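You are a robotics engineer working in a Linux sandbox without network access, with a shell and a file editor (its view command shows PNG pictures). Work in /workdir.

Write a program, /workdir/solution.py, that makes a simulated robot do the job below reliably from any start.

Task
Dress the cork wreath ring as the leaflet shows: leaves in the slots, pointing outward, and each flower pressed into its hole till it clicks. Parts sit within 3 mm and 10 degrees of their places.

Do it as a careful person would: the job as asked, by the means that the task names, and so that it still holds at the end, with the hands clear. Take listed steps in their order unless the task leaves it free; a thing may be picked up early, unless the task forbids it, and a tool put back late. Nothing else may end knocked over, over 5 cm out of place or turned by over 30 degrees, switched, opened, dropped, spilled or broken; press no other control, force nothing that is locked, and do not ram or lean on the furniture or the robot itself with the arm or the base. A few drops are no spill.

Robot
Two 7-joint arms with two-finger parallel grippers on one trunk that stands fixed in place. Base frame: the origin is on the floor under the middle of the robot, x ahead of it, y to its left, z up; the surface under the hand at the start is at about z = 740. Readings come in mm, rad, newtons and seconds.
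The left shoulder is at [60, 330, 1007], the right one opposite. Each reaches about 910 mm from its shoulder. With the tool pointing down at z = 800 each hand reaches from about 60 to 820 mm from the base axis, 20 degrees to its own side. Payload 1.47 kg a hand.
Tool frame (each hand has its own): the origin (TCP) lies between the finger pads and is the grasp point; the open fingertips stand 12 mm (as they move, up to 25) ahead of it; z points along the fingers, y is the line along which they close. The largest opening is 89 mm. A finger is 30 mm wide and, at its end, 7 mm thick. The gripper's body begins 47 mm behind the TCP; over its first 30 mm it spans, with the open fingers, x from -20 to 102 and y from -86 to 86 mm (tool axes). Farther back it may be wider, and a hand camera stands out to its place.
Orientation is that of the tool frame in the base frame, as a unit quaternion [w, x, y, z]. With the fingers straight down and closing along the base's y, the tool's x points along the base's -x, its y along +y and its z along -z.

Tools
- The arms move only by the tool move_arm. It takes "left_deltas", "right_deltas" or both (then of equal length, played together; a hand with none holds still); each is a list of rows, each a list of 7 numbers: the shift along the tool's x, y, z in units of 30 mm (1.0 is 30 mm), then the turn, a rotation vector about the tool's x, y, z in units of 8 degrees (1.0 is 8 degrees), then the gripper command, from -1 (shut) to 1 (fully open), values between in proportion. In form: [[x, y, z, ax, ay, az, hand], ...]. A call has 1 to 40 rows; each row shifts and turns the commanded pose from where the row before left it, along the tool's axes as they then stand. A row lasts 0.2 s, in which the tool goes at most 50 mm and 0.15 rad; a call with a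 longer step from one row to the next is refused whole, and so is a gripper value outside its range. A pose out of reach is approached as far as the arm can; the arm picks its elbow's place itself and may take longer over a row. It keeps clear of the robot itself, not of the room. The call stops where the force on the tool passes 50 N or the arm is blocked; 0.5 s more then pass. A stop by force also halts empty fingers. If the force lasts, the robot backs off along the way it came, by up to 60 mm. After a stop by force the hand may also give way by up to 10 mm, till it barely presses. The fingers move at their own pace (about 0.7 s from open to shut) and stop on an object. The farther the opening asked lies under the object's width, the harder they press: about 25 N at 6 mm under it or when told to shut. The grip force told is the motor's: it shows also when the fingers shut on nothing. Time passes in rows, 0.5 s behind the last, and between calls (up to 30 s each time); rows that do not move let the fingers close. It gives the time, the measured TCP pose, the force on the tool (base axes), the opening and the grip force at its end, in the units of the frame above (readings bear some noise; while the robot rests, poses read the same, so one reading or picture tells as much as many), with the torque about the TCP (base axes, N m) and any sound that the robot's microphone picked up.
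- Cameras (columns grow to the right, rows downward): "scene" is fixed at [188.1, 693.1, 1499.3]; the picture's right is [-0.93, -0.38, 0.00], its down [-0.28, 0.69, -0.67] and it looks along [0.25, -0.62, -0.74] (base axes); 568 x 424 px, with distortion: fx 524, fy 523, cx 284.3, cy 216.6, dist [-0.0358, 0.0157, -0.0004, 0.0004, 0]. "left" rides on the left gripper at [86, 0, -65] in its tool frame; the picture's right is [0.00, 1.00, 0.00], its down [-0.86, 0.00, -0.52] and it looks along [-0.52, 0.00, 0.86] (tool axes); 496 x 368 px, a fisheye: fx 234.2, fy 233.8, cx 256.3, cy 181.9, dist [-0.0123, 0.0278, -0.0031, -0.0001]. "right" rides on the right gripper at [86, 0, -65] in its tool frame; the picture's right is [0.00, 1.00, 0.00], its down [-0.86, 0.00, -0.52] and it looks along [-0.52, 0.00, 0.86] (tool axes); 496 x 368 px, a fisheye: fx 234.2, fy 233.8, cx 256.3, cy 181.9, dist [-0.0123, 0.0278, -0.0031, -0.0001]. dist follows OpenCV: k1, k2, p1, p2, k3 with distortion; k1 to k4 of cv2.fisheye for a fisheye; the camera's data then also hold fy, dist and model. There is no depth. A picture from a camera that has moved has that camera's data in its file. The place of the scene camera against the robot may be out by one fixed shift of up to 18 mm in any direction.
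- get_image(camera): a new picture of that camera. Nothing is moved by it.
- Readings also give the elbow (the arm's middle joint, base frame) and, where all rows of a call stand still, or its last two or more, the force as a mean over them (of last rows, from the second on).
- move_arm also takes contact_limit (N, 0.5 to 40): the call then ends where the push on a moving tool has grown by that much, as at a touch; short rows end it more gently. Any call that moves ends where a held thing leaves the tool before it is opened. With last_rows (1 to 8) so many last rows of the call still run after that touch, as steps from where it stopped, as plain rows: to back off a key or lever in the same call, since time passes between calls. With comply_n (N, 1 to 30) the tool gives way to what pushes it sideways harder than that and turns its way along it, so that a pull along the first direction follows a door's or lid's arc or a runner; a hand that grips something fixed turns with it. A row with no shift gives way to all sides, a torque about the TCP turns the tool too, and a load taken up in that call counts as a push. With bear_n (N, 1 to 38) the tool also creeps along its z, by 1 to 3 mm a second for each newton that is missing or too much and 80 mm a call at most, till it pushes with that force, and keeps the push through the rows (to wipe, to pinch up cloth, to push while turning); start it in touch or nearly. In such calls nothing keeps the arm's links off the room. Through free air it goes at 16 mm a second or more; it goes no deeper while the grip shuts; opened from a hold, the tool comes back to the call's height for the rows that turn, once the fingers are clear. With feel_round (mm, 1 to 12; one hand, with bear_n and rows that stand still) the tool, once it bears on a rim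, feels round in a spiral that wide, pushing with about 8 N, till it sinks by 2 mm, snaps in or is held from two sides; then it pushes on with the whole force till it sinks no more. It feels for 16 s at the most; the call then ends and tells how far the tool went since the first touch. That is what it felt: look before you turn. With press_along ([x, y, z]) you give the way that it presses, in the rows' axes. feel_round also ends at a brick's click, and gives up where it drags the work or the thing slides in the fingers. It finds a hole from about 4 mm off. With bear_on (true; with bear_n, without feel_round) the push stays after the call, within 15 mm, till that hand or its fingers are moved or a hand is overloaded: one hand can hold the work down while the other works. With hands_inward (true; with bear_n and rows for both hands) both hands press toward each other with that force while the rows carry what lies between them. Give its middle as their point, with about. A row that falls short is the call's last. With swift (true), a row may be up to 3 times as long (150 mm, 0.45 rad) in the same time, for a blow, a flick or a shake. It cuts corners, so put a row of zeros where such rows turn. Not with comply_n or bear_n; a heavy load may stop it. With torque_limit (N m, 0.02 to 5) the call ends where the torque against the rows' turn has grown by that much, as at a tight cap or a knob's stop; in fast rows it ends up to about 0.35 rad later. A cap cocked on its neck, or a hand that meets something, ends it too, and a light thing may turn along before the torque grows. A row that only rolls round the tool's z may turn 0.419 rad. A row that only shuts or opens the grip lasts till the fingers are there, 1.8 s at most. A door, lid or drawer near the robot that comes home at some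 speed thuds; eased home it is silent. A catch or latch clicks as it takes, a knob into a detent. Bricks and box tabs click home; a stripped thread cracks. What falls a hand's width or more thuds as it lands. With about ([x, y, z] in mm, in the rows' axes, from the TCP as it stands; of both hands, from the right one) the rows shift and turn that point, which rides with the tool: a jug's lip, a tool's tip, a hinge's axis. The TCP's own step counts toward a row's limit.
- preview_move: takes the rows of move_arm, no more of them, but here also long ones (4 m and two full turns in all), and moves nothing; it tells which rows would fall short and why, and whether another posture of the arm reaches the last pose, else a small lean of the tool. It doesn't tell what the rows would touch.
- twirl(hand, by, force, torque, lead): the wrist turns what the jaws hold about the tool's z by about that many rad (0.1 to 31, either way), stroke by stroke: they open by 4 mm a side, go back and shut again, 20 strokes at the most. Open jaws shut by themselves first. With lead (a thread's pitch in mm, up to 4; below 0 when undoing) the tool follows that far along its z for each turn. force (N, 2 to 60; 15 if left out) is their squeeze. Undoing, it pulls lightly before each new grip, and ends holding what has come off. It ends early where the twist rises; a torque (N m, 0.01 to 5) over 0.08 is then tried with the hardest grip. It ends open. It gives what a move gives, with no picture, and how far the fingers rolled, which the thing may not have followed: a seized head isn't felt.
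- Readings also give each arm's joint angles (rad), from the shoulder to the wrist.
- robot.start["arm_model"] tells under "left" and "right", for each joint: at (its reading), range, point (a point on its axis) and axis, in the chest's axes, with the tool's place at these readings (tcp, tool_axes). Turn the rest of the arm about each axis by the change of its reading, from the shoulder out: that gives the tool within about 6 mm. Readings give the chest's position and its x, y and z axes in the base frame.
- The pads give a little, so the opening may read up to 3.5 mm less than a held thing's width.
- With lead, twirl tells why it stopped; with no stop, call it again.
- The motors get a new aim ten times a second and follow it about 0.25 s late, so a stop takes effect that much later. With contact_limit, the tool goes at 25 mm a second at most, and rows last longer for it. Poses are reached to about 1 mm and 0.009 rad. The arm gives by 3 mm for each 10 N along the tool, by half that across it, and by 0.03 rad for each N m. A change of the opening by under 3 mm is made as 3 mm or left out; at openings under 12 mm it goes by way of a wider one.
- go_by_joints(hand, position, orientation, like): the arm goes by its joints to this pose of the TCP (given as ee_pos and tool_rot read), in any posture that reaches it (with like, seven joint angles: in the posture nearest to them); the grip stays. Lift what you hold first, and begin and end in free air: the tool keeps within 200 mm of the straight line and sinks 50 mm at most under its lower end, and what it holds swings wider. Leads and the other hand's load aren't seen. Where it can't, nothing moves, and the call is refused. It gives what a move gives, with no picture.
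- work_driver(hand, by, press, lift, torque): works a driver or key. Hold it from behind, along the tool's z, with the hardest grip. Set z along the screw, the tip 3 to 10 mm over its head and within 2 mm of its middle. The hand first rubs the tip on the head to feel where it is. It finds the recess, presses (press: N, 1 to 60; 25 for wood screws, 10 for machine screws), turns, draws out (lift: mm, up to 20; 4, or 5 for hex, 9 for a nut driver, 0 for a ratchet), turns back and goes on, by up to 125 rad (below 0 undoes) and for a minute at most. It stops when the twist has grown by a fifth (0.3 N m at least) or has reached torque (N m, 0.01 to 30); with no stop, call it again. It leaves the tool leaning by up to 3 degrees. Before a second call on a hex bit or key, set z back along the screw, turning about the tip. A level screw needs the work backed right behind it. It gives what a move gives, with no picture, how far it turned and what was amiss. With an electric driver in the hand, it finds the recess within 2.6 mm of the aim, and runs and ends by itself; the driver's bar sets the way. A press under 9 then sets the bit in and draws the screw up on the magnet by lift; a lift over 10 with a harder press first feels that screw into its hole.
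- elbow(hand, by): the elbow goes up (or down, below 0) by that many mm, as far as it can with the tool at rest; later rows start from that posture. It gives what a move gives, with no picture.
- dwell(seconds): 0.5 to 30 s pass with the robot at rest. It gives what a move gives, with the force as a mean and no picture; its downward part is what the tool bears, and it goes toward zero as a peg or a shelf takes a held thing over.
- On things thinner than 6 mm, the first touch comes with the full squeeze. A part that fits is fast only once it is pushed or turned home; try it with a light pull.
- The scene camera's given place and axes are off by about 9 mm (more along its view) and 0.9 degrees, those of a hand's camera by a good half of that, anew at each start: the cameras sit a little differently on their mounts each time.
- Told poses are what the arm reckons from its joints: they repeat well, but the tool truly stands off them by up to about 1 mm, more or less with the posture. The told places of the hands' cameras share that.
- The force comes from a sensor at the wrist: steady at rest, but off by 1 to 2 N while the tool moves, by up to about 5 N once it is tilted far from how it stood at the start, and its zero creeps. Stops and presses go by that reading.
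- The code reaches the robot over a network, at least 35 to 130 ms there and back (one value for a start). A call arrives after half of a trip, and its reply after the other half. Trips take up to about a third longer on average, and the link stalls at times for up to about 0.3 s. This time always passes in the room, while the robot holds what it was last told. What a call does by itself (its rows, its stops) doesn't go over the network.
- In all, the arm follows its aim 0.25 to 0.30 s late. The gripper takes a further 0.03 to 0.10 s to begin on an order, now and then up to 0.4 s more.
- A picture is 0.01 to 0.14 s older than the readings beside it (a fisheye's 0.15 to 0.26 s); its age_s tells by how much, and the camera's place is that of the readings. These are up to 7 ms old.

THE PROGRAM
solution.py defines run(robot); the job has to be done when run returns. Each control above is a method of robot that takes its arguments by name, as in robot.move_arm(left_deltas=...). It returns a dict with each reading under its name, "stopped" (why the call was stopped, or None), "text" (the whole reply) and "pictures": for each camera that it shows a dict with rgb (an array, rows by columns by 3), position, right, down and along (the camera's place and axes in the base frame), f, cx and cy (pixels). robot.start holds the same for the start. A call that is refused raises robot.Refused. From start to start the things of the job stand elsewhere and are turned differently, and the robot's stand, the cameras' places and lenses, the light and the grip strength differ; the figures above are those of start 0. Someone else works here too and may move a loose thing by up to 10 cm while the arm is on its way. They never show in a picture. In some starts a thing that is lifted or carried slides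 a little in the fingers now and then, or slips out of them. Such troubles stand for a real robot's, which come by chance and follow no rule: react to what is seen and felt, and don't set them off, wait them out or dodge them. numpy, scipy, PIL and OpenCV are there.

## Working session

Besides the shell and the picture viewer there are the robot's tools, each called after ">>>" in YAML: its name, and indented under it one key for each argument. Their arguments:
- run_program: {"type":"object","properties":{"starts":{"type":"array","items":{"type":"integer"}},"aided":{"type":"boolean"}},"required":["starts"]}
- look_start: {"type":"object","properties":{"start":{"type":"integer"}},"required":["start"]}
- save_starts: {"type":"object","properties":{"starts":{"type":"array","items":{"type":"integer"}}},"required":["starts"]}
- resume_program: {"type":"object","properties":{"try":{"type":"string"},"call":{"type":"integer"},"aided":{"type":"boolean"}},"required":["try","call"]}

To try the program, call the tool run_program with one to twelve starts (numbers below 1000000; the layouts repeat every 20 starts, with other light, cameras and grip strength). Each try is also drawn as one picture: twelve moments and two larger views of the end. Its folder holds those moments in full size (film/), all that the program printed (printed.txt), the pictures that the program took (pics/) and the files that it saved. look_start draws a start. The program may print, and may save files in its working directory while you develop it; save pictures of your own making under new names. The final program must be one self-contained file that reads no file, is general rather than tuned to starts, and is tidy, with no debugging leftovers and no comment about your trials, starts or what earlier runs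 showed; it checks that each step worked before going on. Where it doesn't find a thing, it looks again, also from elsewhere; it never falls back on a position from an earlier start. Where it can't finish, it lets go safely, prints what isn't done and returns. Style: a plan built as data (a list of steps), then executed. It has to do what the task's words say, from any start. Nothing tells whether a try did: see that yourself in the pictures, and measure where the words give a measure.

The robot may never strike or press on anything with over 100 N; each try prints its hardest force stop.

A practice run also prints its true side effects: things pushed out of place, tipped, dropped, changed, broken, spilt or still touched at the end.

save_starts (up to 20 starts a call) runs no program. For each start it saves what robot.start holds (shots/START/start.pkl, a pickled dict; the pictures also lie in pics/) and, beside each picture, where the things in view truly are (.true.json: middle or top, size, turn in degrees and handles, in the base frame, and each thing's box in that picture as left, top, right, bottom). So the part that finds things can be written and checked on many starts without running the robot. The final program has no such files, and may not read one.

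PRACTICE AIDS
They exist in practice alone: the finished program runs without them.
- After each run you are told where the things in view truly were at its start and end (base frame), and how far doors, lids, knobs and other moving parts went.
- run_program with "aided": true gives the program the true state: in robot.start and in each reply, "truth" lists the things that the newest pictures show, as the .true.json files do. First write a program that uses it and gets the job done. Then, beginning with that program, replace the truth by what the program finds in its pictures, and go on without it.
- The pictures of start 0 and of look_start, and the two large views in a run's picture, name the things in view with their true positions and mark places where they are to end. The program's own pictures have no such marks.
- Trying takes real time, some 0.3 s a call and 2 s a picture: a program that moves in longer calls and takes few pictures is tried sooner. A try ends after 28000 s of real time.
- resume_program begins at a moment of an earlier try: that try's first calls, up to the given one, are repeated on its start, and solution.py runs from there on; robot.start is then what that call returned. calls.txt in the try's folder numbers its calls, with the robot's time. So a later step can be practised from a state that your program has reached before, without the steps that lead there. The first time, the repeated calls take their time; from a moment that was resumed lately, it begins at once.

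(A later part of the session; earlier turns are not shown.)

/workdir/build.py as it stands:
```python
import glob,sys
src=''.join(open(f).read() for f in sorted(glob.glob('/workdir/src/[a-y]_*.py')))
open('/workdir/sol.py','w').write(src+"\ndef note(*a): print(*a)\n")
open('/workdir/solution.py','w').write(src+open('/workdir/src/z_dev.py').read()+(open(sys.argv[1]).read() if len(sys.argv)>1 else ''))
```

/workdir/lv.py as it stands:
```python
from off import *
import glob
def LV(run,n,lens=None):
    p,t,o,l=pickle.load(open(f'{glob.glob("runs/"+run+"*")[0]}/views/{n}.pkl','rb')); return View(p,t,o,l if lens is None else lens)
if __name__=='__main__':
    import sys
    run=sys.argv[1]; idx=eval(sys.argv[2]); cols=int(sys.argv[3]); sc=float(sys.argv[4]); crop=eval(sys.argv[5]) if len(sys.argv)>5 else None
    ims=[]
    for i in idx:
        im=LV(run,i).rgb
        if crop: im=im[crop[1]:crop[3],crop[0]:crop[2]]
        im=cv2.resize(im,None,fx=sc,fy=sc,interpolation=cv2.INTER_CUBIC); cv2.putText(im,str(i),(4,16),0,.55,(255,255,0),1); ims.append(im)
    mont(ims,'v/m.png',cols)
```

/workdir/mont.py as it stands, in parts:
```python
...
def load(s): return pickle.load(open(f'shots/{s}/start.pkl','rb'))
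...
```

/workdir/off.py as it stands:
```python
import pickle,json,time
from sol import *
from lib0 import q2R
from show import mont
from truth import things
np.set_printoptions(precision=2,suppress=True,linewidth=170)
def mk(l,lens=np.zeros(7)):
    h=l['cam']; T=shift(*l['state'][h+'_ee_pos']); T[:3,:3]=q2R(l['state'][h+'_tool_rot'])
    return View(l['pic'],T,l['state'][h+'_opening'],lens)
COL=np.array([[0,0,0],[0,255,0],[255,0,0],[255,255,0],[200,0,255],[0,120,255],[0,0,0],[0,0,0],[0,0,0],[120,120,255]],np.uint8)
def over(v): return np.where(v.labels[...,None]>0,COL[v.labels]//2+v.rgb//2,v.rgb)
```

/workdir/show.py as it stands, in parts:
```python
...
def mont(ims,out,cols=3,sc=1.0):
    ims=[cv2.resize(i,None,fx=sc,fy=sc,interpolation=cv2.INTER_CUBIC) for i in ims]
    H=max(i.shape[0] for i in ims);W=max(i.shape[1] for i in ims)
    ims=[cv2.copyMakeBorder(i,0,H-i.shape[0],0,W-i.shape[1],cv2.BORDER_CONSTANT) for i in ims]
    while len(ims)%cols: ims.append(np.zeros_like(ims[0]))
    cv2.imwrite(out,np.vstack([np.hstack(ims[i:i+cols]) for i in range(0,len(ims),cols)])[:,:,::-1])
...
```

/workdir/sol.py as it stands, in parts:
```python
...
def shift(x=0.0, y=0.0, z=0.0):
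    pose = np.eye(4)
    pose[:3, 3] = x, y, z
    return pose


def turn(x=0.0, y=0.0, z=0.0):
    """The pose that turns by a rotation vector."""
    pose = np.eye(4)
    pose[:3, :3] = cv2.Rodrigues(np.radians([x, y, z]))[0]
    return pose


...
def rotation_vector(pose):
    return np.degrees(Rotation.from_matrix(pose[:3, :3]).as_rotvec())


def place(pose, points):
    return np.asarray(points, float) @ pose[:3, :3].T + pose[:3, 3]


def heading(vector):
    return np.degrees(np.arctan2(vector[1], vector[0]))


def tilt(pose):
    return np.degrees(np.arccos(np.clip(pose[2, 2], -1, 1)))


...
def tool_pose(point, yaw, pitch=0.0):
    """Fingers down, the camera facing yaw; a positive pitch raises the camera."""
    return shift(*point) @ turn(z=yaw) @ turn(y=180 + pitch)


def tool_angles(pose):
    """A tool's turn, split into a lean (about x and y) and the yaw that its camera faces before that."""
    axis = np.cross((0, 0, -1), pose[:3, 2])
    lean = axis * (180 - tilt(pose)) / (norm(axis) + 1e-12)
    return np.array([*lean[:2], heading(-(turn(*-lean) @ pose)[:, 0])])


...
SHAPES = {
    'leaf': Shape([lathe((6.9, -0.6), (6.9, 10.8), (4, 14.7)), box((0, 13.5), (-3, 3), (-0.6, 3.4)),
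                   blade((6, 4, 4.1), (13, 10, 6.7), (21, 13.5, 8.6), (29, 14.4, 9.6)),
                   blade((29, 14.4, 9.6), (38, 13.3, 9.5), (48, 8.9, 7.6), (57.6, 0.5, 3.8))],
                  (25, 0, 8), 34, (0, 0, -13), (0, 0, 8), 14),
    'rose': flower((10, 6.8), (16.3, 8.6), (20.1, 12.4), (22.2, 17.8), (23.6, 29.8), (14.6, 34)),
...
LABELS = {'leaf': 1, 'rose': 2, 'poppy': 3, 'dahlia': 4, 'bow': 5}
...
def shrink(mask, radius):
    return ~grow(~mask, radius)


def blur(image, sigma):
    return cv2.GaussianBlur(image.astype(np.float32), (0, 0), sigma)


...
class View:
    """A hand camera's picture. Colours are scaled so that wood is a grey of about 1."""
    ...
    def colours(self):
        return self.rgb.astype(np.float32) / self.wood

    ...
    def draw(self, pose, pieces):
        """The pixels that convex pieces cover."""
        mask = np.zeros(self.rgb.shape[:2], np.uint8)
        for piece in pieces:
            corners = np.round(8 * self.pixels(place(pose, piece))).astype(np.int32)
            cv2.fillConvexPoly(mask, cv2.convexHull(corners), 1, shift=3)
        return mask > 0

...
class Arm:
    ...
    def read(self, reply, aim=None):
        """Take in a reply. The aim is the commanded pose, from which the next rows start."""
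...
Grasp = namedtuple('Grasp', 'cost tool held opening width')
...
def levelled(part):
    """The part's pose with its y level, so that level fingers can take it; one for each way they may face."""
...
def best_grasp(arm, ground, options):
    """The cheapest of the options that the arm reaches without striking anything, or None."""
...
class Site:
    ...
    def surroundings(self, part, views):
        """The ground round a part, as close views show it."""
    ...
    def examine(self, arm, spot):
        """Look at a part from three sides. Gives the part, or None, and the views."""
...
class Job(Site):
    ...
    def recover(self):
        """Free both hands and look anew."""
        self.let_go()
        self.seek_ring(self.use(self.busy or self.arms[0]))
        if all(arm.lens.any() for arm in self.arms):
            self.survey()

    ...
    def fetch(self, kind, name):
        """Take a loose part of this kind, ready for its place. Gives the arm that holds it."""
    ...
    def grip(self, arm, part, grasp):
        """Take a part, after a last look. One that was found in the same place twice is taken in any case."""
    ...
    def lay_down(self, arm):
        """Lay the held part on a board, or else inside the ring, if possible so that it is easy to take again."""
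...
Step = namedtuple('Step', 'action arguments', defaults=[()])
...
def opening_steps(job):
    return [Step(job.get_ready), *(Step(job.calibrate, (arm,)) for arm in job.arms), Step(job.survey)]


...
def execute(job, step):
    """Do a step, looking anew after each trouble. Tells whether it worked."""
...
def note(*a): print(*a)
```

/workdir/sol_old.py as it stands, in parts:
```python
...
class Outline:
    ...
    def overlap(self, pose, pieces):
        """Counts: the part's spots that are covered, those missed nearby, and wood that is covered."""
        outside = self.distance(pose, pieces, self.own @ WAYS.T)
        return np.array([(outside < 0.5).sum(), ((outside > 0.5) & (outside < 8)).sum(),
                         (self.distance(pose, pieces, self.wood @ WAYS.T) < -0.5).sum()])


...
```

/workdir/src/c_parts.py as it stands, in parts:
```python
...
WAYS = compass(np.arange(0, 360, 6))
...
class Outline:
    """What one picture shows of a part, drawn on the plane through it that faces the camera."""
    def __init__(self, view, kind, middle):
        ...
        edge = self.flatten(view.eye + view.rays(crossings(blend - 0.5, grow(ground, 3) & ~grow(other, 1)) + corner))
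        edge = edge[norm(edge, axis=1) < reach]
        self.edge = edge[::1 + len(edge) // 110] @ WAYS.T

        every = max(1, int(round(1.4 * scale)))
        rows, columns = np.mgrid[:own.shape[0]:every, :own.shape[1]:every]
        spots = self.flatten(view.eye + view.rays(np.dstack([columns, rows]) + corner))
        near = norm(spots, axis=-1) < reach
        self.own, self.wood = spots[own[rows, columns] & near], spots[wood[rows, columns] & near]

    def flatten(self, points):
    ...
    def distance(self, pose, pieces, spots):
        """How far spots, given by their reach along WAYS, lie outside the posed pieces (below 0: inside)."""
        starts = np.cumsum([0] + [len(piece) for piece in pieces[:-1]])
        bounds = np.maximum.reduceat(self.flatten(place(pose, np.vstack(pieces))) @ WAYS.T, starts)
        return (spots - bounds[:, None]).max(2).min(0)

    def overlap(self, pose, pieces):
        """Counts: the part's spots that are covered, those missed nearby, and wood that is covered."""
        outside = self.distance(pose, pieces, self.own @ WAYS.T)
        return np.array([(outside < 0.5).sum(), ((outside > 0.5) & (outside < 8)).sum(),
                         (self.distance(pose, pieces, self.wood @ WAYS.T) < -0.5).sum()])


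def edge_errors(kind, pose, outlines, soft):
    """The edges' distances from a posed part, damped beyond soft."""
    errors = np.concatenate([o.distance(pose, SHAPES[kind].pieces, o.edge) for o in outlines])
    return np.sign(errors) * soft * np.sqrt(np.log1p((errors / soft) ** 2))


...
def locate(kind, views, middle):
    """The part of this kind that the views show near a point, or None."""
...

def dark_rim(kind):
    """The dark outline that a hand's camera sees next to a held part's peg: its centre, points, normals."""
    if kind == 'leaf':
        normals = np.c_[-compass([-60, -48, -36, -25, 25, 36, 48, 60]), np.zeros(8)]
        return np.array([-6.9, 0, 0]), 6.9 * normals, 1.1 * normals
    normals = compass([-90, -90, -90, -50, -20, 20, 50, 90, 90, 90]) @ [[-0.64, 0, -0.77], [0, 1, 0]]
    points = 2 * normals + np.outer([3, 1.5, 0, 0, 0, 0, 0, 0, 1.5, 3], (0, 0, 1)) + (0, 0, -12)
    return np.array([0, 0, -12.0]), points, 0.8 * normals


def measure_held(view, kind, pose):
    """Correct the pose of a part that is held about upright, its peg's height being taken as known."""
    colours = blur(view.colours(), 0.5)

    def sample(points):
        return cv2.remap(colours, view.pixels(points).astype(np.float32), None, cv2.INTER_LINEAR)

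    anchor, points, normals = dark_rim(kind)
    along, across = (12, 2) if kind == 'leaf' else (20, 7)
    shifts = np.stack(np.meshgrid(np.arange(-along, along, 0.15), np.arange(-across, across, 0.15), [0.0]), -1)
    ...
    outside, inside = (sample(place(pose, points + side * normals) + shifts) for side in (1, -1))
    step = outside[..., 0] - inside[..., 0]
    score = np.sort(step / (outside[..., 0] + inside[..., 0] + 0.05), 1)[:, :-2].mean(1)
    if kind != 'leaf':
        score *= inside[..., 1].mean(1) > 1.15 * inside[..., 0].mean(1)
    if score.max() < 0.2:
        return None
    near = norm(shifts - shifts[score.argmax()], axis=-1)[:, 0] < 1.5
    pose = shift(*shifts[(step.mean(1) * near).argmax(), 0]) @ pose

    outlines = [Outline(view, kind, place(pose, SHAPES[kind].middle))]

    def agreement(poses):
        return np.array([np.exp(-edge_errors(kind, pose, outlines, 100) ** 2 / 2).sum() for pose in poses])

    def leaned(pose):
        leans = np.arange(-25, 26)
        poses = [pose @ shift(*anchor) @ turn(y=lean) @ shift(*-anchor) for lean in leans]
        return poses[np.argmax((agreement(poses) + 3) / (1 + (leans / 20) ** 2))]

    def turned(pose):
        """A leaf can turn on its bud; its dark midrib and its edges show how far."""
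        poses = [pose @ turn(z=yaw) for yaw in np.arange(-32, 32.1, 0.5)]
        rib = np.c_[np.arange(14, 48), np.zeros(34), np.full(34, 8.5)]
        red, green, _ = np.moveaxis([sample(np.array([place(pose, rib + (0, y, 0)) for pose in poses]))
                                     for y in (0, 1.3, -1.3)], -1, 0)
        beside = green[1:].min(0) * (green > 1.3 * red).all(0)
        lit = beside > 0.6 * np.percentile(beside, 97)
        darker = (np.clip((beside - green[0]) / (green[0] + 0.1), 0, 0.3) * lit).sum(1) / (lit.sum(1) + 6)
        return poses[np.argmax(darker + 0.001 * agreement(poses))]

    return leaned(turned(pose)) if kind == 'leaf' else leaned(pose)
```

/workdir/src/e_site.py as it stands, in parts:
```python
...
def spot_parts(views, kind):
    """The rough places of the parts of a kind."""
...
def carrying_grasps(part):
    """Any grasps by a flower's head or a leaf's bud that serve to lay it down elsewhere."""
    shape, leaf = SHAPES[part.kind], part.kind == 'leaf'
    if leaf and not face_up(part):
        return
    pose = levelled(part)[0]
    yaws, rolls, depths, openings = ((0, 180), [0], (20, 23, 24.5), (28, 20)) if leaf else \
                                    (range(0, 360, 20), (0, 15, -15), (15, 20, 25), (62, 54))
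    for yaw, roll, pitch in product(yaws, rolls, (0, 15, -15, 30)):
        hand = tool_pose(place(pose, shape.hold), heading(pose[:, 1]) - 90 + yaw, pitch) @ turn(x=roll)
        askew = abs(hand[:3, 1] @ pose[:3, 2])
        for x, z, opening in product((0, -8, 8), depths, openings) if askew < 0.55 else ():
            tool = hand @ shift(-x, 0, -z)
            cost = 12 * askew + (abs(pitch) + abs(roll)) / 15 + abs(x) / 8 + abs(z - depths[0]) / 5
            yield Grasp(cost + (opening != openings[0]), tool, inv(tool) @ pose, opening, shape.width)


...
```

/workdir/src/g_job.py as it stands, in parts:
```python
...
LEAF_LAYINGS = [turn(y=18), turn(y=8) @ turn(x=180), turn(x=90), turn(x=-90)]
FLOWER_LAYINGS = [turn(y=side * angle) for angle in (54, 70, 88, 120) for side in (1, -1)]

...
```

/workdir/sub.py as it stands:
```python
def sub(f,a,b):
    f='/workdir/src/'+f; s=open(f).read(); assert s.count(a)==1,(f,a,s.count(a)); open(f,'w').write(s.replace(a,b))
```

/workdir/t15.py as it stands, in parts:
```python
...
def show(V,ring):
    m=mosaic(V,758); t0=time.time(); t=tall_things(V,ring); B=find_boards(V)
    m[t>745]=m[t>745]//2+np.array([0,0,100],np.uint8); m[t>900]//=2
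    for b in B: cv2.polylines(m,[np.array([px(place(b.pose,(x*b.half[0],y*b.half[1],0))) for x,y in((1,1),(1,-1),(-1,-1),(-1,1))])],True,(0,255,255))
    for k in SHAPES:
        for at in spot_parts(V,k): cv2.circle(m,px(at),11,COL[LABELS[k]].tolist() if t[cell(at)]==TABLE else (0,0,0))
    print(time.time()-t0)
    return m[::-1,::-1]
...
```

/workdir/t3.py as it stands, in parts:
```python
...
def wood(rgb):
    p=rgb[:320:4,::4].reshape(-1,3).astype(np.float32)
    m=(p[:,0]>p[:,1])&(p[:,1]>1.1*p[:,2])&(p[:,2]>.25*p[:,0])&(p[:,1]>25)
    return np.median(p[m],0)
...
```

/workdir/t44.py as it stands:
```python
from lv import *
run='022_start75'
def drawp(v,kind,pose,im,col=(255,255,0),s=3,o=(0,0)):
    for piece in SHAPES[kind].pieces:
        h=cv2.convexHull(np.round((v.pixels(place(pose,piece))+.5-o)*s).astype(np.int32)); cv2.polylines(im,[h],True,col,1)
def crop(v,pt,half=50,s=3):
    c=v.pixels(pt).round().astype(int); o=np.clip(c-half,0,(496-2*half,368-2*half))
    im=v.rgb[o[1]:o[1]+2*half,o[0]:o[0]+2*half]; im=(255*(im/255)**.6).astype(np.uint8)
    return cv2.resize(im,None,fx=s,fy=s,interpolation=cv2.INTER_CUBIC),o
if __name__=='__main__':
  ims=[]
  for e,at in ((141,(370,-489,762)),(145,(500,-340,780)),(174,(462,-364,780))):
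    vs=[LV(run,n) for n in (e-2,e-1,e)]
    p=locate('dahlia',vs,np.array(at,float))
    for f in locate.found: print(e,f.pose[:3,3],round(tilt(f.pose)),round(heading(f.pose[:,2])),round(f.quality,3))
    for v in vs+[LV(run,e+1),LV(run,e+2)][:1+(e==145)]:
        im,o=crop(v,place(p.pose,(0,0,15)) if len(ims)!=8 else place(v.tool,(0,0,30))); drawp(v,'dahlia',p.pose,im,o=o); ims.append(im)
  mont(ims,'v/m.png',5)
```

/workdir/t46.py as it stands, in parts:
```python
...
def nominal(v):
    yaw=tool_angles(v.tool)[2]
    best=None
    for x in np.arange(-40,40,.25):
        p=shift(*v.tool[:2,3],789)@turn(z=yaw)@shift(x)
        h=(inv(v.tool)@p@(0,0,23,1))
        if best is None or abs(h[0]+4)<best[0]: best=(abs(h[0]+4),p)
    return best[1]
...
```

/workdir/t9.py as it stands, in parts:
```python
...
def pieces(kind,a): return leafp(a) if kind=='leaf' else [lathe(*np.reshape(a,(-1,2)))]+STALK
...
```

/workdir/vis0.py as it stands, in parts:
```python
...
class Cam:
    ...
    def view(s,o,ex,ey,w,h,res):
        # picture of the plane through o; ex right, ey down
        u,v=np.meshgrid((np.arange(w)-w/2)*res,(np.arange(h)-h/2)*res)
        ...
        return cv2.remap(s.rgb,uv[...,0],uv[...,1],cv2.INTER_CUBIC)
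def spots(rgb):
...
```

```bash
cd /workdir; cat > e1.py <<'E'
from sub import sub
sub('c_parts.py','''    """Correct the pose of a part that is held about upright, its peg's height being taken as known."""''',
'''    """Correct the pose of a part that is held about upright, by where its peg and its outline show."""''')
sub('c_parts.py','''    pose = shift(*shifts[(step.mean(1) * near).argmax(), 0]) @ pose

    outlines = [Outline(view, kind, place(pose, SHAPES[kind].middle))]

    def agreement(poses):
        return np.array([np.exp(-edge_errors(kind, pose, outlines, 100) ** 2 / 2).sum() for pose in poses])
''','''    slide = shifts[(step.mean(1) * near).argmax(), 0]
    pose = shift(*slide) @ pose

    outlines = [Outline(view, kind, place(pose, SHAPES[kind].middle))]

    def agreement(poses, within=1.0):
        return np.array([np.exp(-(edge_errors(kind, pose, outlines, 100) / within) ** 2 / 2).sum() for pose in poses])

    def ranged(pose):
        """A flower that has slid may also have come nearer or gone farther; its size shows that roughly."""
        ray, ways = place(pose, anchor) - view.eye, np.arange(-30, 37, 1.5)
        ray /= norm(ray)
        way = ways[agreement([shift(*way * ray) @ pose for way in ways], 1.5).argmax()] - SEEMS_FARTHER[kind]
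        return shift(*way * ray) @ pose if norm(slide) > 4 and abs(way) > 6 else pose
''')
sub('c_parts.py','''    return leaned(turned(pose)) if kind == 'leaf' else leaned(pose)''','''    return leaned(turned(pose) if kind == 'leaf' else ranged(pose))''')
sub('c_parts.py','''def dark_rim(kind):''','''# By how much a held flower seems farther off than it is, as its petals do not fill its shape evenly.
SEEMS_FARTHER = {'rose': -3.0, 'poppy': 2.0, 'dahlia': 8.0}


def dark_rim(kind):''')
sub('c_parts.py','''        self.own, self.wood = spots[own[rows, columns] & near], spots[wood[rows, columns] & near]
''','''        stalk = shrink(labels == LABELS['leaf'], 1) & (kind != 'leaf')
        self.own, self.wood, self.stalk = (spots[mask[rows, columns] & near] for mask in (own, wood, stalk))
''')
sub('c_parts.py','''        """Counts: the part's spots that are covered, those missed nearby, and wood that is covered."""
        outside = self.distance(pose, pieces, self.own @ WAYS.T)
        return np.array([(outside < 0.5).sum(), ((outside > 0.5) & (outside < 8)).sum(),
                         (self.distance(pose, pieces, self.wood @ WAYS.T) < -0.5).sum()])
''','''        """Counts: the part's spots that are covered, those missed nearby, and spots covered by the wrong piece."""
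        outside, green = self.distance(pose, pieces, self.own @ WAYS.T), self.stalk @ WAYS.T
        petals_on_green = (self.distance(pose, pieces[:1], green) < -1) & (self.distance(pose, pieces[1:], green) > 1)
        return np.array([(outside < 0.5).sum(), ((outside > 0.5) & (outside < 8)).sum(),
                         (self.distance(pose, pieces, self.wood @ WAYS.T) < -0.5).sum() + 2 * petals_on_green.sum()])
''')
sub('e_site.py','''    for yaw, roll, pitch in product(yaws, rolls, (0, 15, -15, 30)):
''','''    # A flower that stands on its head is taken aslant, so that it can be laid on its side.
    pitches = (0, 15, -15, 30) if tilt(pose) < 150 else (-30, 45, 35)
    for yaw, roll, pitch in product(yaws, rolls, pitches):
''')
sub('g_job.py','(54, 70, 88, 120)','(54, 70, 88, 104, 120, 150, 180)')
E
python3 e1.py; python3 build.py; cat > t47.py <<'E'
import sys,re,glob,pickle,numpy as np,sol,sol_old
np.set_printoptions(precision=1,suppress=True)
def L(m,d,n):
    p,t,o,l=pickle.load(open(f'{d}/views/{n}.pkl','rb')); return m.View(p,t,o,l)
tot=0;dq=[]
for d in sorted(glob.glob('runs/'+sys.argv[1]+'*')):
    lines=open(d+'/log.txt').read().split('\n')
    for i,l in enumerate(lines):
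        m=re.match(r'\d+s p(\d+) part (poppy|rose|dahlia) \[(.*?)\] (\S+)',l)
        if not m: continue
        n=int(m[1]); kind=m[2]; at=np.array(m[3].split(),float); tl=float(m[4])
        out=[];ps=[]
        vs=[L(sol,d,k) for k in (n-2,n-1,n)]
        cand=sorted(sol.spot_parts(vs,kind),key=lambda c:np.linalg.norm(c[:2]-at[:2]))
        p=sol.locate(kind,vs,cand[0] if cand else at+(0,0,20)); f=sol.locate.found
        q0=float(l.split(']')[1].split()[3]); tot+=1; dq.append(p.quality-q0)
        if abs(sol.tilt(p.pose)-tl)>8 or abs(p.quality-q0)>.03:
            print(d[-7:],n,kind,at,tl,q0,'->',[f'{p.pose[:3,3]} t{sol.tilt(p.pose):.0f} q{p.quality:.2f}' for p in f[:2]])
print(tot,np.mean(dq))
E
time python3 t47.py 022; cat > t48.py <<'E'
from t46 import *
for run,n,kind in (('022_start60',94,'rose'),('022_start75',147,'dahlia')):
    v=LV(run,n); p0=nominal(v); p=measure_held(v,kind,p0); print((inv(p0)@p)[:3,3],rotation_vector(inv(p0)@p))
E
python3 t48.py
```

```text
start75 174 dahlia [ 462.7 -364.7  756.5] 0.02 0.95 -> ['[ 462.7 -364.6  790.9] t180 q0.91', '[ 448.6 -363.7  762.6] t54 q0.75']
start75 193 dahlia [ 520.1 -327.9  756.5] 0.01 0.94 -> ['[ 520.2 -327.9  791. ] t180 q0.90', '[ 520.1 -327.9  756.5] t0 q0.75']
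start75 229 dahlia [ 455.4 -354.4  756.8] 0.01 0.94 -> ['[ 455.3 -354.3  791.2] t180 q0.90', '[ 458.5 -368.2  762.9] t54 q0.75']
start75 250 dahlia [ 507.4 -420.6  756.6] 0.01 0.95 -> ['[ 507.4 -420.5  791.1] t180 q0.90', '[ 494.1 -415.6  762.9] t54 q0.75']
123 -0.0015302710231263692
[-2.9   0.78  8.53] [ 0.  3. -0.]
[-6.25 -0.43 12.32] [ 0.  0. -0.]
real	0m58.666s
user	0m52.822s
sys	0m6.392s
```

```bash
cd /workdir; cat > tail5.py <<'E'

def run(robot):
    global FLOWER_LAYINGS
    job=Job(robot)
    for s in opening_steps(job): execute(job,s)
    normal=FLOWER_LAYINGS
    def flip(kind,name):
        global FLOWER_LAYINGS
        arm=job.fetch(kind,name); job.lay_down(arm)
        spot=job.loose[0]
        part,views=job.examine(arm,spot); ground=job.surroundings(part,views)
        pose=levelled(part)[0]; opts=[]
        for yaw,pitch in product((0,180),(-33,45)):
            tool=tool_pose(place(pose,(0,0,23)),heading(pose[:,1])-90+yaw,pitch)@shift(0,0,-15)
            if (tool[:2,2]@pose[:2,2])>0: opts.append(Grasp(0,tool,inv(tool)@pose,62,44))
        g=best_grasp(arm,ground,opts); note('flipgrasp',g and tool_angles(g.tool))
        job.grip(arm,part,g); job.loose.remove(spot)
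        FLOWER_LAYINGS=[turn(y=s*a) for a in (138,134,130) for s in (1,-1)]
        try: job.lay_down(arm)
        finally: FLOWER_LAYINGS=normal
        for o in job.loose[1:]:
            if o.kind==kind: o.snags=3
    for kind,name in (('rose','hole 5'),('poppy','hole 4'),('dahlia','hole 6')):
        try: flip(kind,name)
        except Exception as e: note('flip failed',e); job.recover()
        execute(job,Step(job.put,(kind,name)))
    execute(job,Step(job.stand_clear))
E
python3 build.py tail5.py
```

```text
(no output)
```

>>> run_program:
  starts: [75,60]
  aided: true

```text
start 75: the program ran to its end; ended at 2592 s after 1743 calls; force stops 0; side effects: none; picture: runs/023_start75/film.png
truly, at the start (base frame, mm): cork wreath ring middle [536.0, -79.0, 757.0], turned 24.0 degrees; leaf pick middle [415.0, 300.0, 759.0], turned -90.0 degrees; leaf pick middle [330.0, 153.0, 751.0], turned -109.0 degrees; leaf pick middle [355.0, 381.0, 747.0], turned 150.0 degrees; leaf pick middle [355.0, 273.0, 747.0], turned -122.0 degrees; leaf pick middle [535.0, 300.0, 759.0], turned -90.0 degrees; leaf pick middle [535.0, 193.0, 759.0], turned -90.0 degrees; leaf pick middle [595.0, 300.0, 759.0], turned -90.0 degrees; leaf pick middle [624.0, 160.0, 754.0], turned 146.0 degrees; paper rose middle [414.0, -568.0, 765.0], turned 139.0 degrees; paper poppy middle [580.0, -325.0, 769.0], turned -50.0 degrees; paper dahlia middle [372.0, -489.0, 756.0], turned 125.0 degrees; paper poppy middle [588.0, -565.0, 765.0], turned -4.0 degrees; paper rose middle [430.0, -325.0, 769.0], turned 70.0 degrees; paper dahlia middle [505.0, -400.0, 769.0], turned 110.0 degrees; paper poppy middle [580.0, -475.0, 769.0], turned 150.0 degrees
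truly, at the end (base frame, mm): cork wreath ring middle [536.0, -75.0, 757.0], turned 23.0 degrees; leaf pick middle [415.0, 300.0, 759.0], turned -90.0 degrees; leaf pick middle [330.0, 153.0, 751.0], turned -109.0 degrees; leaf pick middle [355.0, 381.0, 747.0], turned 150.0 degrees; leaf pick middle [355.0, 273.0, 747.0], turned -122.0 degrees; leaf pick middle [535.0, 300.0, 759.0], turned -90.0 degrees; leaf pick middle [535.0, 193.0, 759.0], turned -90.0 degrees; leaf pick middle [595.0, 300.0, 759.0], turned -90.0 degrees; leaf pick middle [624.0, 160.0, 754.0], turned 146.0 degrees; paper rose middle [414.0, -568.0, 765.0], turned 139.0 degrees; paper poppy middle [557.0, 19.0, 775.0], turned 108.0 degrees; paper dahlia middle [372.0, -489.0, 756.0], turned 125.0 degrees; paper poppy middle [588.0, -565.0, 765.0], turned -4.0 degrees; paper rose middle [460.0, -460.0, 783.0], turned -128.0 degrees; paper dahlia middle [452.0, -26.0, 775.0], turned 115.0 degrees; paper poppy middle [477.0, -332.0, 783.0], turned -99.0 degrees
put: no rose could be taken
put: no poppy could be taken

start 60: the program ran to its end; ended at 716 s after 449 calls; force stops 0; side effects: none; picture: runs/023_start60/film.png
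truly, at the start (base frame, mm): cork wreath ring middle [405.0, -29.0, 757.0], turned -19.0 degrees; leaf pick middle [315.0, 350.0, 759.0], turned -90.0 degrees; leaf pick middle [293.0, 219.0, 759.0], turned -46.0 degrees; leaf pick middle [517.0, 406.0, 754.0], turned -70.0 degrees; leaf pick middle [375.0, 243.0, 759.0], turned -90.0 degrees; leaf pick middle [435.0, 350.0, 759.0], turned -90.0 degrees; leaf pick middle [435.0, 243.0, 759.0], turned -90.0 degrees; leaf pick middle [568.0, 266.0, 751.0], turned -89.0 degrees; leaf pick middle [510.0, 233.0, 759.0], turned -177.0 degrees; paper rose middle [276.0, -360.0, 765.0], turned 29.0 degrees; paper poppy middle [538.0, -252.0, 756.0], turned 81.0 degrees; paper dahlia middle [387.0, -512.0, 765.0], turned 149.0 degrees; paper poppy middle [273.0, -518.0, 765.0], turned -143.0 degrees; paper rose middle [273.0, -258.0, 756.0], turned -140.0 degrees; paper dahlia middle [405.0, -350.0, 769.0], turned 110.0 degrees; paper poppy middle [480.0, -425.0, 769.0], turned 150.0 degrees
truly, at the end (base frame, mm): cork wreath ring middle [407.0, -28.0, 757.0], turned -20.0 degrees; leaf pick middle [315.0, 350.0, 759.0], turned -90.0 degrees; leaf pick middle [293.0, 219.0, 759.0], turned -46.0 degrees; leaf pick middle [517.0, 406.0, 754.0], turned -70.0 degrees; leaf pick middle [375.0, 243.0, 759.0], turned -90.0 degrees; leaf pick middle [435.0, 350.0, 759.0], turned -90.0 degrees; leaf pick middle [435.0, 243.0, 759.0], turned -90.0 degrees; leaf pick middle [568.0, 266.0, 751.0], turned -89.0 degrees; leaf pick middle [510.0, 233.0, 759.0], turned -177.0 degrees; paper rose middle [276.0, -360.0, 765.0], turned 29.0 degrees; paper poppy middle [538.0, -252.0, 756.0], turned 81.0 degrees; paper dahlia middle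 [387.0, -512.0, 765.0], turned 149.0 degrees; paper poppy middle [273.0, -518.0, 765.0], turned -143.0 degrees; paper rose middle [273.0, -258.0, 756.0], turned -140.0 degrees; paper dahlia middle [379.0, 65.0, 775.0], turned 134.0 degrees; paper poppy middle [487.0, 26.0, 775.0], turned 9.0 degrees
```

```bash
cd /workdir; grep -v -E 'push|held|calib|board|ring |loose' runs/023_start75/log.txt | cut -c1-150 | head -60; echo; grep -v -E 'push|held|calib|board|ring |loose' runs/023_start60/log.txt | cut -c1-150 | head -70
```

```text
123s p22 part rose [430.9 -324.8 758.3] 0.02 0.00 -2.82 0.97 (0.00 [0.0 18.0 180.0])
127s p23 still 0.96 [0.0 18.0 180.0] 0.00
132s p23 grip 43.90 [0.7 -0.1 0.5] [0.2 0.1 -0.0]
148s p23 laid [460.0 -460.0 779.4] 54.00 -150.00 1.34
162s p26 flipgrasp [-21.8 39.4 28.9]
172s p27 still 0.94 [-21.8 39.4 28.9] 0.67
177s p27 grip 43.20 [0.9 -0.4 0.4] [0.5 -0.1 -0.5]
197s p27 laid [460.0 -460.0 780.3] 138.00 -60.00 0.86
213s p30 part rose [469.2 -474.5 790.7] 179.96 -0.00 -82.24 0.87 None
219s p31 still 0.95 [26.0 15.0 120.0] 4.25
224s p31 grip 43.20 [0.2 -0.1 -0.1] [-0.4 -0.1 -0.1]
239s p31 laid [460.0 -460.0 777.4] 150.00 30.00 -2.26
254s p34 part rose [465.5 -456.4 790.3] 179.95 -0.00 -44.51 0.85 None
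261s p35 still 0.90 [29.5 5.2 100.0] 4.75
265s p35 grip 43.90 [0.8 0.1 0.5] [-0.8 0.4 -0.0]
274s p35 laid [460.0 -460.0 771.0] 180.00 0.00 -1.54
290s p38 part rose [460.6 -459.1 790.9] 179.97 -0.00 -89.14 0.87 None
296s p39 still 0.97 [26.0 15.0 120.0] 4.21
301s p39 grip 43.20 [0.3 0.2 0.5] [0.2 -0.2 0.1]
316s p39 laid [460.0 -460.0 777.4] 150.00 30.00 -1.55
330s p42 part rose [464.1 -458.5 790.7] 179.93 -0.00 -7.71 0.85 None
336s p43 still 0.93 [29.5 5.2 100.0] 4.32
341s p43 grip 43.90 [0.2 0.0 0.2] [0.6 -0.2 0.6]
349s p43 laid [460.0 -460.0 771.0] 180.00 0.00 -1.40
365s p46 part rose [460.9 -459.5 790.5] 179.97 -0.00 -89.50 0.85 None
371s p47 still 0.95 [26.0 15.0 120.0] 4.37
375s p47 grip 43.20 [0.2 0.2 0.8] [-0.0 0.2 -0.4]
390s p47 laid [460.0 -460.0 777.4] 150.00 30.00 -1.77
405s p50 part rose [465.1 -458.2 790.6] 179.95 -0.00 -11.26 0.86 None
411s p51 still 0.92 [29.5 5.2 100.0] 4.45
416s p51 grip 43.90 [0.8 -0.2 0.6] [0.4 -0.2 -0.3]
424s p51 laid [460.0 -460.0 771.0] 180.00 0.00 -1.33
439s p54 part rose [460.6 -459.1 790.8] 179.95 -0.00 -64.88 0.87 None
445s p55 still 0.96 [26.0 15.0 120.0] 4.21
449s p55 grip 43.20 [0.5 0.4 0.7] [0.6 0.5 -0.2]
465s p55 laid [460.0 -460.0 777.4] 150.00 30.00 -1.37
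478s p58 part rose [462.8 -457.9 790.3] 179.93 -0.00 -47.99 0.85 None
484s p59 still 0.91 [29.5 5.2 100.0] 4.76
489s p59 grip 43.90 [0.9 0.4 0.8] [-0.3 0.4 0.5]
497s p59 laid [460.0 -460.0 771.0] 180.00 0.00 -1.63
513s p62 part rose [460.4 -459.3 790.7] 179.95 -0.00 -71.40 0.88 None
519s p63 still 0.96 [26.0 15.0 120.0] 4.21
524s p63 grip 43.20 [0.7 0.4 0.6] [0.4 0.3 0.1]
539s p63 laid [460.0 -460.0 777.4] 150.00 30.00 -1.98
553s p66 part rose [464.6 -458.4 790.4] 179.96 -0.00 -40.92 0.85 None
559s p67 still 0.92 [29.5 5.2 100.0] 4.61
564s p67 grip 43.90 [0.2 0.5 0.6] [0.6 -0.3 -0.5]
572s p67 laid [460.0 -460.0 771.0] 180.00 0.00 -1.92
587s p70 part rose [461.0 -459.0 790.8] 179.93 -0.00 -124.29 0.87 None
593s p71 still 0.95 [26.0 15.0 120.0] 4.22
598s p71 grip 43.20 [0.4 0.3 0.7] [0.7 -0.5 -0.4]
613s p71 laid [460.0 -460.0 777.4] 150.00 30.00 -1.63
628s p74 part rose [466.5 -456.1 790.3] 179.93 -0.00 -51.31 0.85 None
634s p75 still 0.90 [29.5 5.2 100.0] 4.70
638s p75 grip 43.90 [0.2 0.4 0.9] [0.5 0.0 -0.1]
646s p75 laid [460.0 -460.0 771.0] 180.00 0.00 -1.81
660s p78 part rose [460.2 -459.4 790.8] 179.95 -0.00 -62.39 0.87 None
666s p79 still 0.97 [26.0 15.0 120.0] 4.21
670s p79 grip 43.20 [0.1 0.8 0.9] [1.0 0.3 -0.2]
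685s p79 laid [460.0 -460.0 777.4] 150.00 30.00 -1.54

125s p22 part rose [480.0 -351.2 757.9] 0.02 0.00 -179.76 0.96 (0.24 [-12.7 12.7 -135.0])
131s p23 still 0.94 [-12.7 12.7 -135.0] 0.24
136s p23 grip 44.40 [-0.3 -0.6 0.2] [-0.2 -0.6 -0.1]
157s p23 laid [467.5 -315.0 779.4] 54.00 -30.00 0.31
172s p26 flipgrasp None
172s p26 flip failed 'NoneType' object has no attribute 'opening'
250s p40 part rose [452.2 -308.8 766.6] 54.39 -0.03 -36.05 0.94 (3.72 [21.4 29.4 -36.1])
258s p41 still 0.97 [21.4 29.4 -36.1] 3.72
263s p41 grip 43.70 [-0.2 -0.5 0.1] [-0.2 -0.3 0.6]
284s p42 try hole 5 0
312s p45 part poppy [480.0 -426.7 757.6] 0.02 0.00 -127.47 0.97 (0.01 [4.7 17.4 165.0])
318s p46 still 0.98 [4.7 17.4 165.0] 0.01
323s p46 grip 43.70 [-0.4 -0.6 0.5] [0.2 0.1 -0.0]
341s p46 laid [467.5 -412.5 779.4] 54.00 120.00 0.37
356s p49 flipgrasp [27.9 17.6 122.3]
362s p50 still 0.89 [27.9 17.6 122.3] 0.23
367s p50 grip 43.70 [0.0 -0.4 0.2] [0.2 -0.2 -0.3]
391s p50 laid [467.5 -412.5 782.2] 138.00 -90.00 -0.99
396s p50 detour [467.2 -453.2 870.0] [581.4 -437.6 870.0]
407s p53 part poppy [466.9 -433.2 791.8] 179.97 0.00 59.03 0.94 None
415s p54 still 0.96 [10.3 28.2 160.0] 4.03
419s p54 grip 44.40 [-0.5 -0.5 0.4] [0.2 0.1 0.2]
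438s p54 laid [467.5 -412.5 783.9] 104.00 30.00 -1.01
454s p57 part poppy [431.2 -435.8 766.8] 54.38 0.05 34.11 0.96 (0.66 [-20.4 30.1 34.1])
465s p58 still 0.95 [-20.4 30.1 34.1] 0.66
469s p58 grip 43.20 [-0.7 -0.6 0.3] [-0.1 -0.4 -0.0]
499s p59 try hole 4 0
532s p59   home 12 826.10 [-0.1 -0.9 1.0] True
546s p62 part dahlia [405.4 -276.1 758.2] 0.01 0.00 -86.98 0.95 (0.04 [0.0 18.0 180.0])
552s p63 still 0.79 [0.0 18.0 180.0] 0.04
557s p63 grip 44.40 [-0.5 -0.6 0.4] [-0.1 -0.4 0.0]
576s p63 laid [467.5 -412.5 781.4] 54.00 120.00 -0.85
591s p66 flipgrasp [29.0 15.7 118.4]
597s p67 still 0.49 [29.0 15.7 118.4] 1.04
597s p67 flip failed the dahlia is no longer where it was
664s p79 part dahlia [405.2 -350.8 757.7] 0.01 -0.00 133.79 0.94 (0.02 [0.0 18.0 180.0])
669s p80 still 0.78 [0.0 18.0 180.0] 0.02
674s p80 grip 43.90 [-0.6 -0.5 0.4] [0.1 -0.4 -0.1]
690s p81 try hole 6 0
```

```bash
cd /workdir; cat > t49.py <<'E'
from t44 import *
import sol_old
run='023_start60'; ims=[]
for e,at in ((62,(405,-276,778)),(66,(467,-412,780)),(79,(405,-350,778))):
    vs=[LV(run,n) for n in (e-2,e-1,e)]
    p=locate('dahlia',vs,np.array(at,float)); v=LV(run,e+1); m=place(p.pose,(0,0,21))
    print(e,tilt(p.pose),p.quality,Outline(v,'dahlia',m).overlap(p.pose,SHAPES['dahlia'].pieces),sol_old.Outline(v,'dahlia',m).overlap(p.pose,SHAPES['dahlia'].pieces))
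    im,o=crop(v,m,75,2); drawp(v,'dahlia',p.pose,im,s=2,o=o); ims.append(im)
    ims.append(cv2.resize(over(v)[o[1]:o[1]+150,o[0]:o[0]+150],None,fx=2,fy=2,interpolation=0))
mont(ims,'v/m.png',6)
E
python3 t49.py
```

```text
62 0.015507913206408977 0.9475913181577554 [806   3 205] [806   3 205]
66 54.26422150983166 0.8496101014482681 [182  33 158] [182  33 104]
79 0.013479930152381619 0.9407286568787384 [782   0 226] [782   0 226]
```

View /workdir/v/m.png

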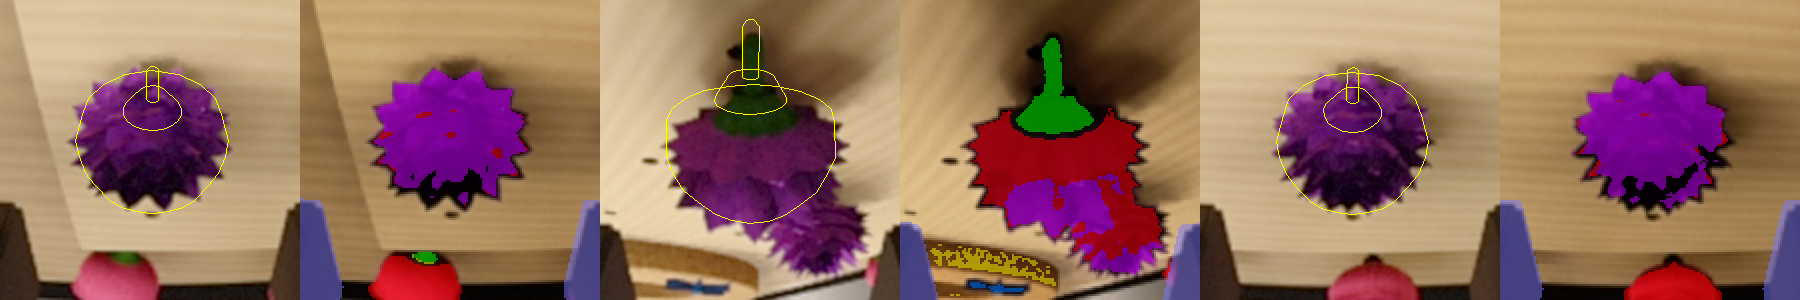

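```bash
cd /workdir; sed -n 1,135p src/b_view.py
```

```text
# ---------------------------------------------------------------- pictures

PLAIN, HIDDEN = 0, 9
LABELS = {'leaf': 1, 'rose': 2, 'poppy': 3, 'dahlia': 4, 'bow': 5}
CELL = 2.5
GRID = np.stack(np.meshgrid(np.arange(150, 950, CELL), np.arange(-800, 800, CELL), indexing='ij'), -1)


def disc(radius):
    size = 2 * max(1, int(round(radius))) + 1
    return cv2.getStructuringElement(cv2.MORPH_ELLIPSE, (size, size))


def grow(mask, radius):
    return cv2.dilate(mask.astype(np.uint8), disc(radius)) > 0


def shrink(mask, radius):
    return ~grow(~mask, radius)


def blur(image, sigma):
    return cv2.GaussianBlur(image.astype(np.float32), (0, 0), sigma)


def wood_colour(rgb):
    pixels = rgb[:320:4, ::4].reshape(-1, 3).astype(np.float32)
    r, g, b = pixels.T
    woody = (r > 0.95 * g) & (g > 1.1 * b) & (b > 0.25 * r) & (g > 20)
    return np.median(pixels[woody] if woody.any() else pixels, 0) + 1e-3


class View:
    """A hand camera's picture. Colours are scaled so that wood is a grey of about 1."""

    def __init__(self, picture, tool, opening, lens):
        axes = np.array([picture['right'], picture['down'], picture['along']], float).T
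        u, _, vt = np.linalg.svd(axes)
        self.told = shift(*picture['position'])
        self.told[:3, :3] = u @ vt
        self.told_focal = np.array([picture['f'], picture['fy']])
        self.centre = np.array([picture['cx'], picture['cy']])
        self.bend = np.r_[picture['dist'][3::-1], 1]
        self.rgb, self.tool, self.opening = picture['rgb'], tool, opening
        self.wood = wood_colour(self.rgb)
        self.adjust(lens)
        self.labels = self.classify()

    def adjust(self, lens):
        """Apply a calibration: shift, turn and relative change of focal length."""
        self.pose = self.told @ nudge(lens)
        self.eye, self.focal = self.pose[:3, 3], self.told_focal * (1 + lens[6])

    def pixels(self, points):
        local = (np.asarray(points, float) - self.eye) @ self.pose[:3, :3]
        across = np.hypot(local[..., 0], local[..., 1]) + 1e-9
        angle = np.arctan2(across, local[..., 2])
        scale = angle * np.polyval(self.bend, angle ** 2) / across
        return local[..., :2] * scale[..., None] * self.focal + self.centre

    def rays(self, pixels):
        flat = (np.asarray(pixels, float) - self.centre) / self.focal
        angle = radius = norm(flat, axis=-1) + 1e-9
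        for _ in range(6):
            angle = radius / np.polyval(self.bend, angle ** 2)
        local = np.concatenate([flat * (np.sin(angle) / radius)[..., None], np.cos(angle)[..., None]], -1)
        return local @ self.pose[:3, :3].T

    def on_level(self, pixels, z):
        rays = self.rays(pixels)
        return self.eye + rays * ((z - self.eye[2]) / rays[..., 2:])

    def colours(self):
        return self.rgb.astype(np.float32) / self.wood

    def classify(self):
        r, g, b = cv2.split(blur(self.colours(), 0.6))
        labels = np.full(r.shape, PLAIN, np.uint8)
        bluish = (b >= 1.5 * r) & (g < 0.55 * b - 0.04)
        labels[(b < 0.5 * g - 0.06) & (g > 0.5 * r)] = LABELS['poppy']
        labels[(g > 1.35 * r + 0.03) & (g > 1.35 * b + 0.03)] = LABELS['leaf']
        labels[(b < 1.5 * r) & (b > g) & (g < 0.45 * r - 0.03)] = LABELS['rose']
        labels[bluish & (g < 0.8 * r)] = LABELS['dahlia']
        labels[bluish & (g > 1.2 * r)] = LABELS['bow']
        hidden = self.draw(self.tool, finger_pieces(self.opening))
        rows, columns = np.indices(hidden.shape)
        hidden |= (rows >= 328) | (np.hypot(columns - self.centre[0], rows - self.centre[1]) > 1.06 * self.focal[0])
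        labels[grow(hidden, 1)] = HIDDEN
        return labels

    def draw(self, pose, pieces):
        """The pixels that convex pieces cover."""
        mask = np.zeros(self.rgb.shape[:2], np.uint8)
        for piece in pieces:
            corners = np.round(8 * self.pixels(place(pose, piece))).astype(np.int32)
            cv2.fillConvexPoly(mask, cv2.convexHull(corners), 1, shift=3)
        return mask > 0

    def labels_at(self, points):
        return np.pad(self.labels, 1, constant_values=HIDDEN)[tuple(
            np.clip(np.round(self.pixels(points)[:, ::-1]).astype(int) + 1, 0, np.add(self.labels.shape, 1)).T)]

    def ignore(self, pose, pieces):
        self.labels[grow(self.draw(pose, pieces), 2)] = HIDDEN

    def from_above(self, image, z, grid=GRID):
        """The image laid onto a level, and which of the grid's cells the camera sees."""
        at = self.pixels(np.dstack([grid, np.full(grid.shape[:2], z)])).astype(np.float32)
        seen = cv2.remap((self.labels != HIDDEN).astype(np.float32), at, None, cv2.INTER_LINEAR) > 0.99
        return cv2.remap(image.astype(np.float32), at, None, cv2.INTER_LINEAR), seen


def trust(view):
    """How much a view counts in each cell: the nearer, the more."""
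    return (1 + (norm(GRID - view.eye[:2], axis=-1) / 400) ** 2) ** -3


def share(views, select, z):
    """For each cell of a level, the share of the views in which it shows what select picks."""
    hits, looks = np.zeros((2,) + GRID.shape[:2], np.float32)
    for view in views:
        image, seen = view.from_above(select(view), z)
        hits += image * seen * trust(view)
        looks += seen * trust(view)
    return hits / np.maximum(looks, 0.05)


def cell(points):
    index = np.round((np.asarray(points)[..., :2] - GRID[0, 0]) / CELL).astype(int)
    return np.clip(index[..., 0], 0, GRID.shape[0] - 1), np.clip(index[..., 1], 0, GRID.shape[1] - 1)


def peaks(score, least, spacing, most=12):
```

```bash
cd /workdir; cat > t50.py <<'E'
from lv import *
import re,sys
res={}
for d in sorted(glob.glob('runs/02[023]*')+glob.glob('runs/019*')+glob.glob('runs/017*')):
    lines=open(d+'/log.txt').read().split('\n'); row={}
    for i,l in enumerate(lines):
        m=re.match(r'\d+s p(\d+) part (rose|dahlia) \[(.*?)\] (\S+) \S+ (\S+)',l)
        if not m: continue
        n=int(m[1]); kind=m[2]; at=np.array(m[3].split(),float); pose=shift(*at)@turn(z=float(m[5]))@turn(y=float(m[4]))
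        if len(row.get(kind,[]))>24: continue
        for k in (n-2,n-1,n):
            v=LV(d[5:],k); r,g,b=cv2.split(blur(v.colours(),.6))
            mask=shrink(v.draw(pose,SHAPES[kind].pieces[:1]),2)&((v.labels==2)|(v.labels==4))
            if mask.sum()>50: row.setdefault(kind,[]).append(np.percentile((b/r)[mask],(5,50,95)))
    if len(row)==2:
        R,D=np.array(row['rose']),np.array(row['dahlia'])
        print(d[5:],'rose med %.2f maxmed %.2f max95 %.2f | dahlia med %.2f minmed %.2f min5 %.2f'%(np.median(R[:,1]),R[:,1].max(),R[:,2].max(),np.median(D[:,1]),D[:,1].min(),D[:,0].min()), v.wood.round())
E
python3 t50.py > v/o.txt; sort -k13,13n v/o.txt | head -8; echo; sort -k6,6nr v/o.txt | head -8;  echo; sort -k8,8nr v/o.txt | head -4; wc -l v/o.txt; awk '{a+=$4;b+=$12}END{print a/NR,b/NR}' v/o.txt
```

```text
017_start10 rose med 0.30 maxmed 0.46 max95 0.76 | dahlia med 2.16 minmed 2.00 min5 1.73 [128. 110.  80.]
017_start11 rose med 0.38 maxmed 0.78 max95 0.87 | dahlia med 2.11 minmed 1.98 min5 1.64 [157. 127.  86.]
017_start13 rose med 0.37 maxmed 0.42 max95 0.71 | dahlia med 2.35 minmed 2.24 min5 1.92 [138. 109.  78.]
017_start18 rose med 0.34 maxmed 0.70 max95 0.84 | dahlia med 2.32 minmed 2.25 min5 1.88 [133. 107.  62.]
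017_start19 rose med 0.37 maxmed 0.44 max95 0.73 | dahlia med 2.25 minmed 2.13 min5 1.84 [137. 108.  71.]
017_start3 rose med 0.37 maxmed 0.71 max95 0.89 | dahlia med 2.24 minmed 2.02 min5 1.57 [144. 118.  77.]
017_start4 rose med 0.45 maxmed 0.51 max95 0.77 | dahlia med 2.19 minmed 2.08 min5 1.79 [173. 149. 108.]
017_start5 rose med 0.44 maxmed 0.78 max95 0.89 | dahlia med 2.35 minmed 2.24 min5 1.92 [117.  92.  61.]

020_start46 rose med 0.38 maxmed 0.91 max95 0.98 | dahlia med 2.13 minmed 1.97 min5 1.76 [193. 163. 113.]
019_start34 rose med 0.32 maxmed 0.88 max95 0.97 | dahlia med 2.26 minmed 2.01 min5 1.81 [134. 108.  75.]
019_start21 rose med 0.56 maxmed 0.82 max95 0.96 | dahlia med 2.13 minmed 2.04 min5 1.81 [169. 138.  91.]
022_start71 rose med 0.31 maxmed 0.82 max95 0.91 | dahlia med 2.18 minmed 2.06 min5 1.63 [171. 140.  95.]
023_start75 rose med 0.75 maxmed 0.82 max95 0.94 | dahlia med 2.21 minmed 1.98 min5 1.68 [163. 131.  86.]
020_start56 rose med 0.61 maxmed 0.81 max95 0.98 | dahlia med 2.57 minmed 2.27 min5 1.98 [122. 106.  71.]
022_start61 rose med 0.54 maxmed 0.80 max95 0.96 | dahlia med 2.24 minmed 2.14 min5 1.86 [155. 127.  84.]
023_start60 rose med 0.30 maxmed 0.80 max95 0.99 | dahlia med 2.14 minmed 2.10 min5 1.83 [161. 126.  80.]

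023_start60 rose med 0.30 maxmed 0.80 max95 0.99 | dahlia med 2.14 minmed 2.10 min5 1.83 [161. 126.  80.]
019_start20 rose med 0.47 maxmed 0.79 max95 0.98 | dahlia med 2.11 minmed 1.94 min5 1.77 [214. 179. 120.]
020_start46 rose med 0.38 maxmed 0.91 max95 0.98 | dahlia med 2.13 minmed 1.97 min5 1.76 [193. 163. 113.]
020_start56 rose med 0.61 maxmed 0.81 max95 0.98 | dahlia med 2.57 minmed 2.27 min5 1.98 [122. 106.  71.]
49 v/o.txt
0.377755 2.28531/workdir/t50.py:14: RuntimeWarning: divide by zero encountered in divide
  if mask.sum()>50: row.setdefault(kind,[]).append(np.percentile((b/r)[mask],(5,50,95)))
/workdir/t50.py:14: RuntimeWarning: invalid value encountered in divide
  if mask.sum()>50: row.setdefault(kind,[]).append(np.percentile((b/r)[mask],(5,50,95)))
```

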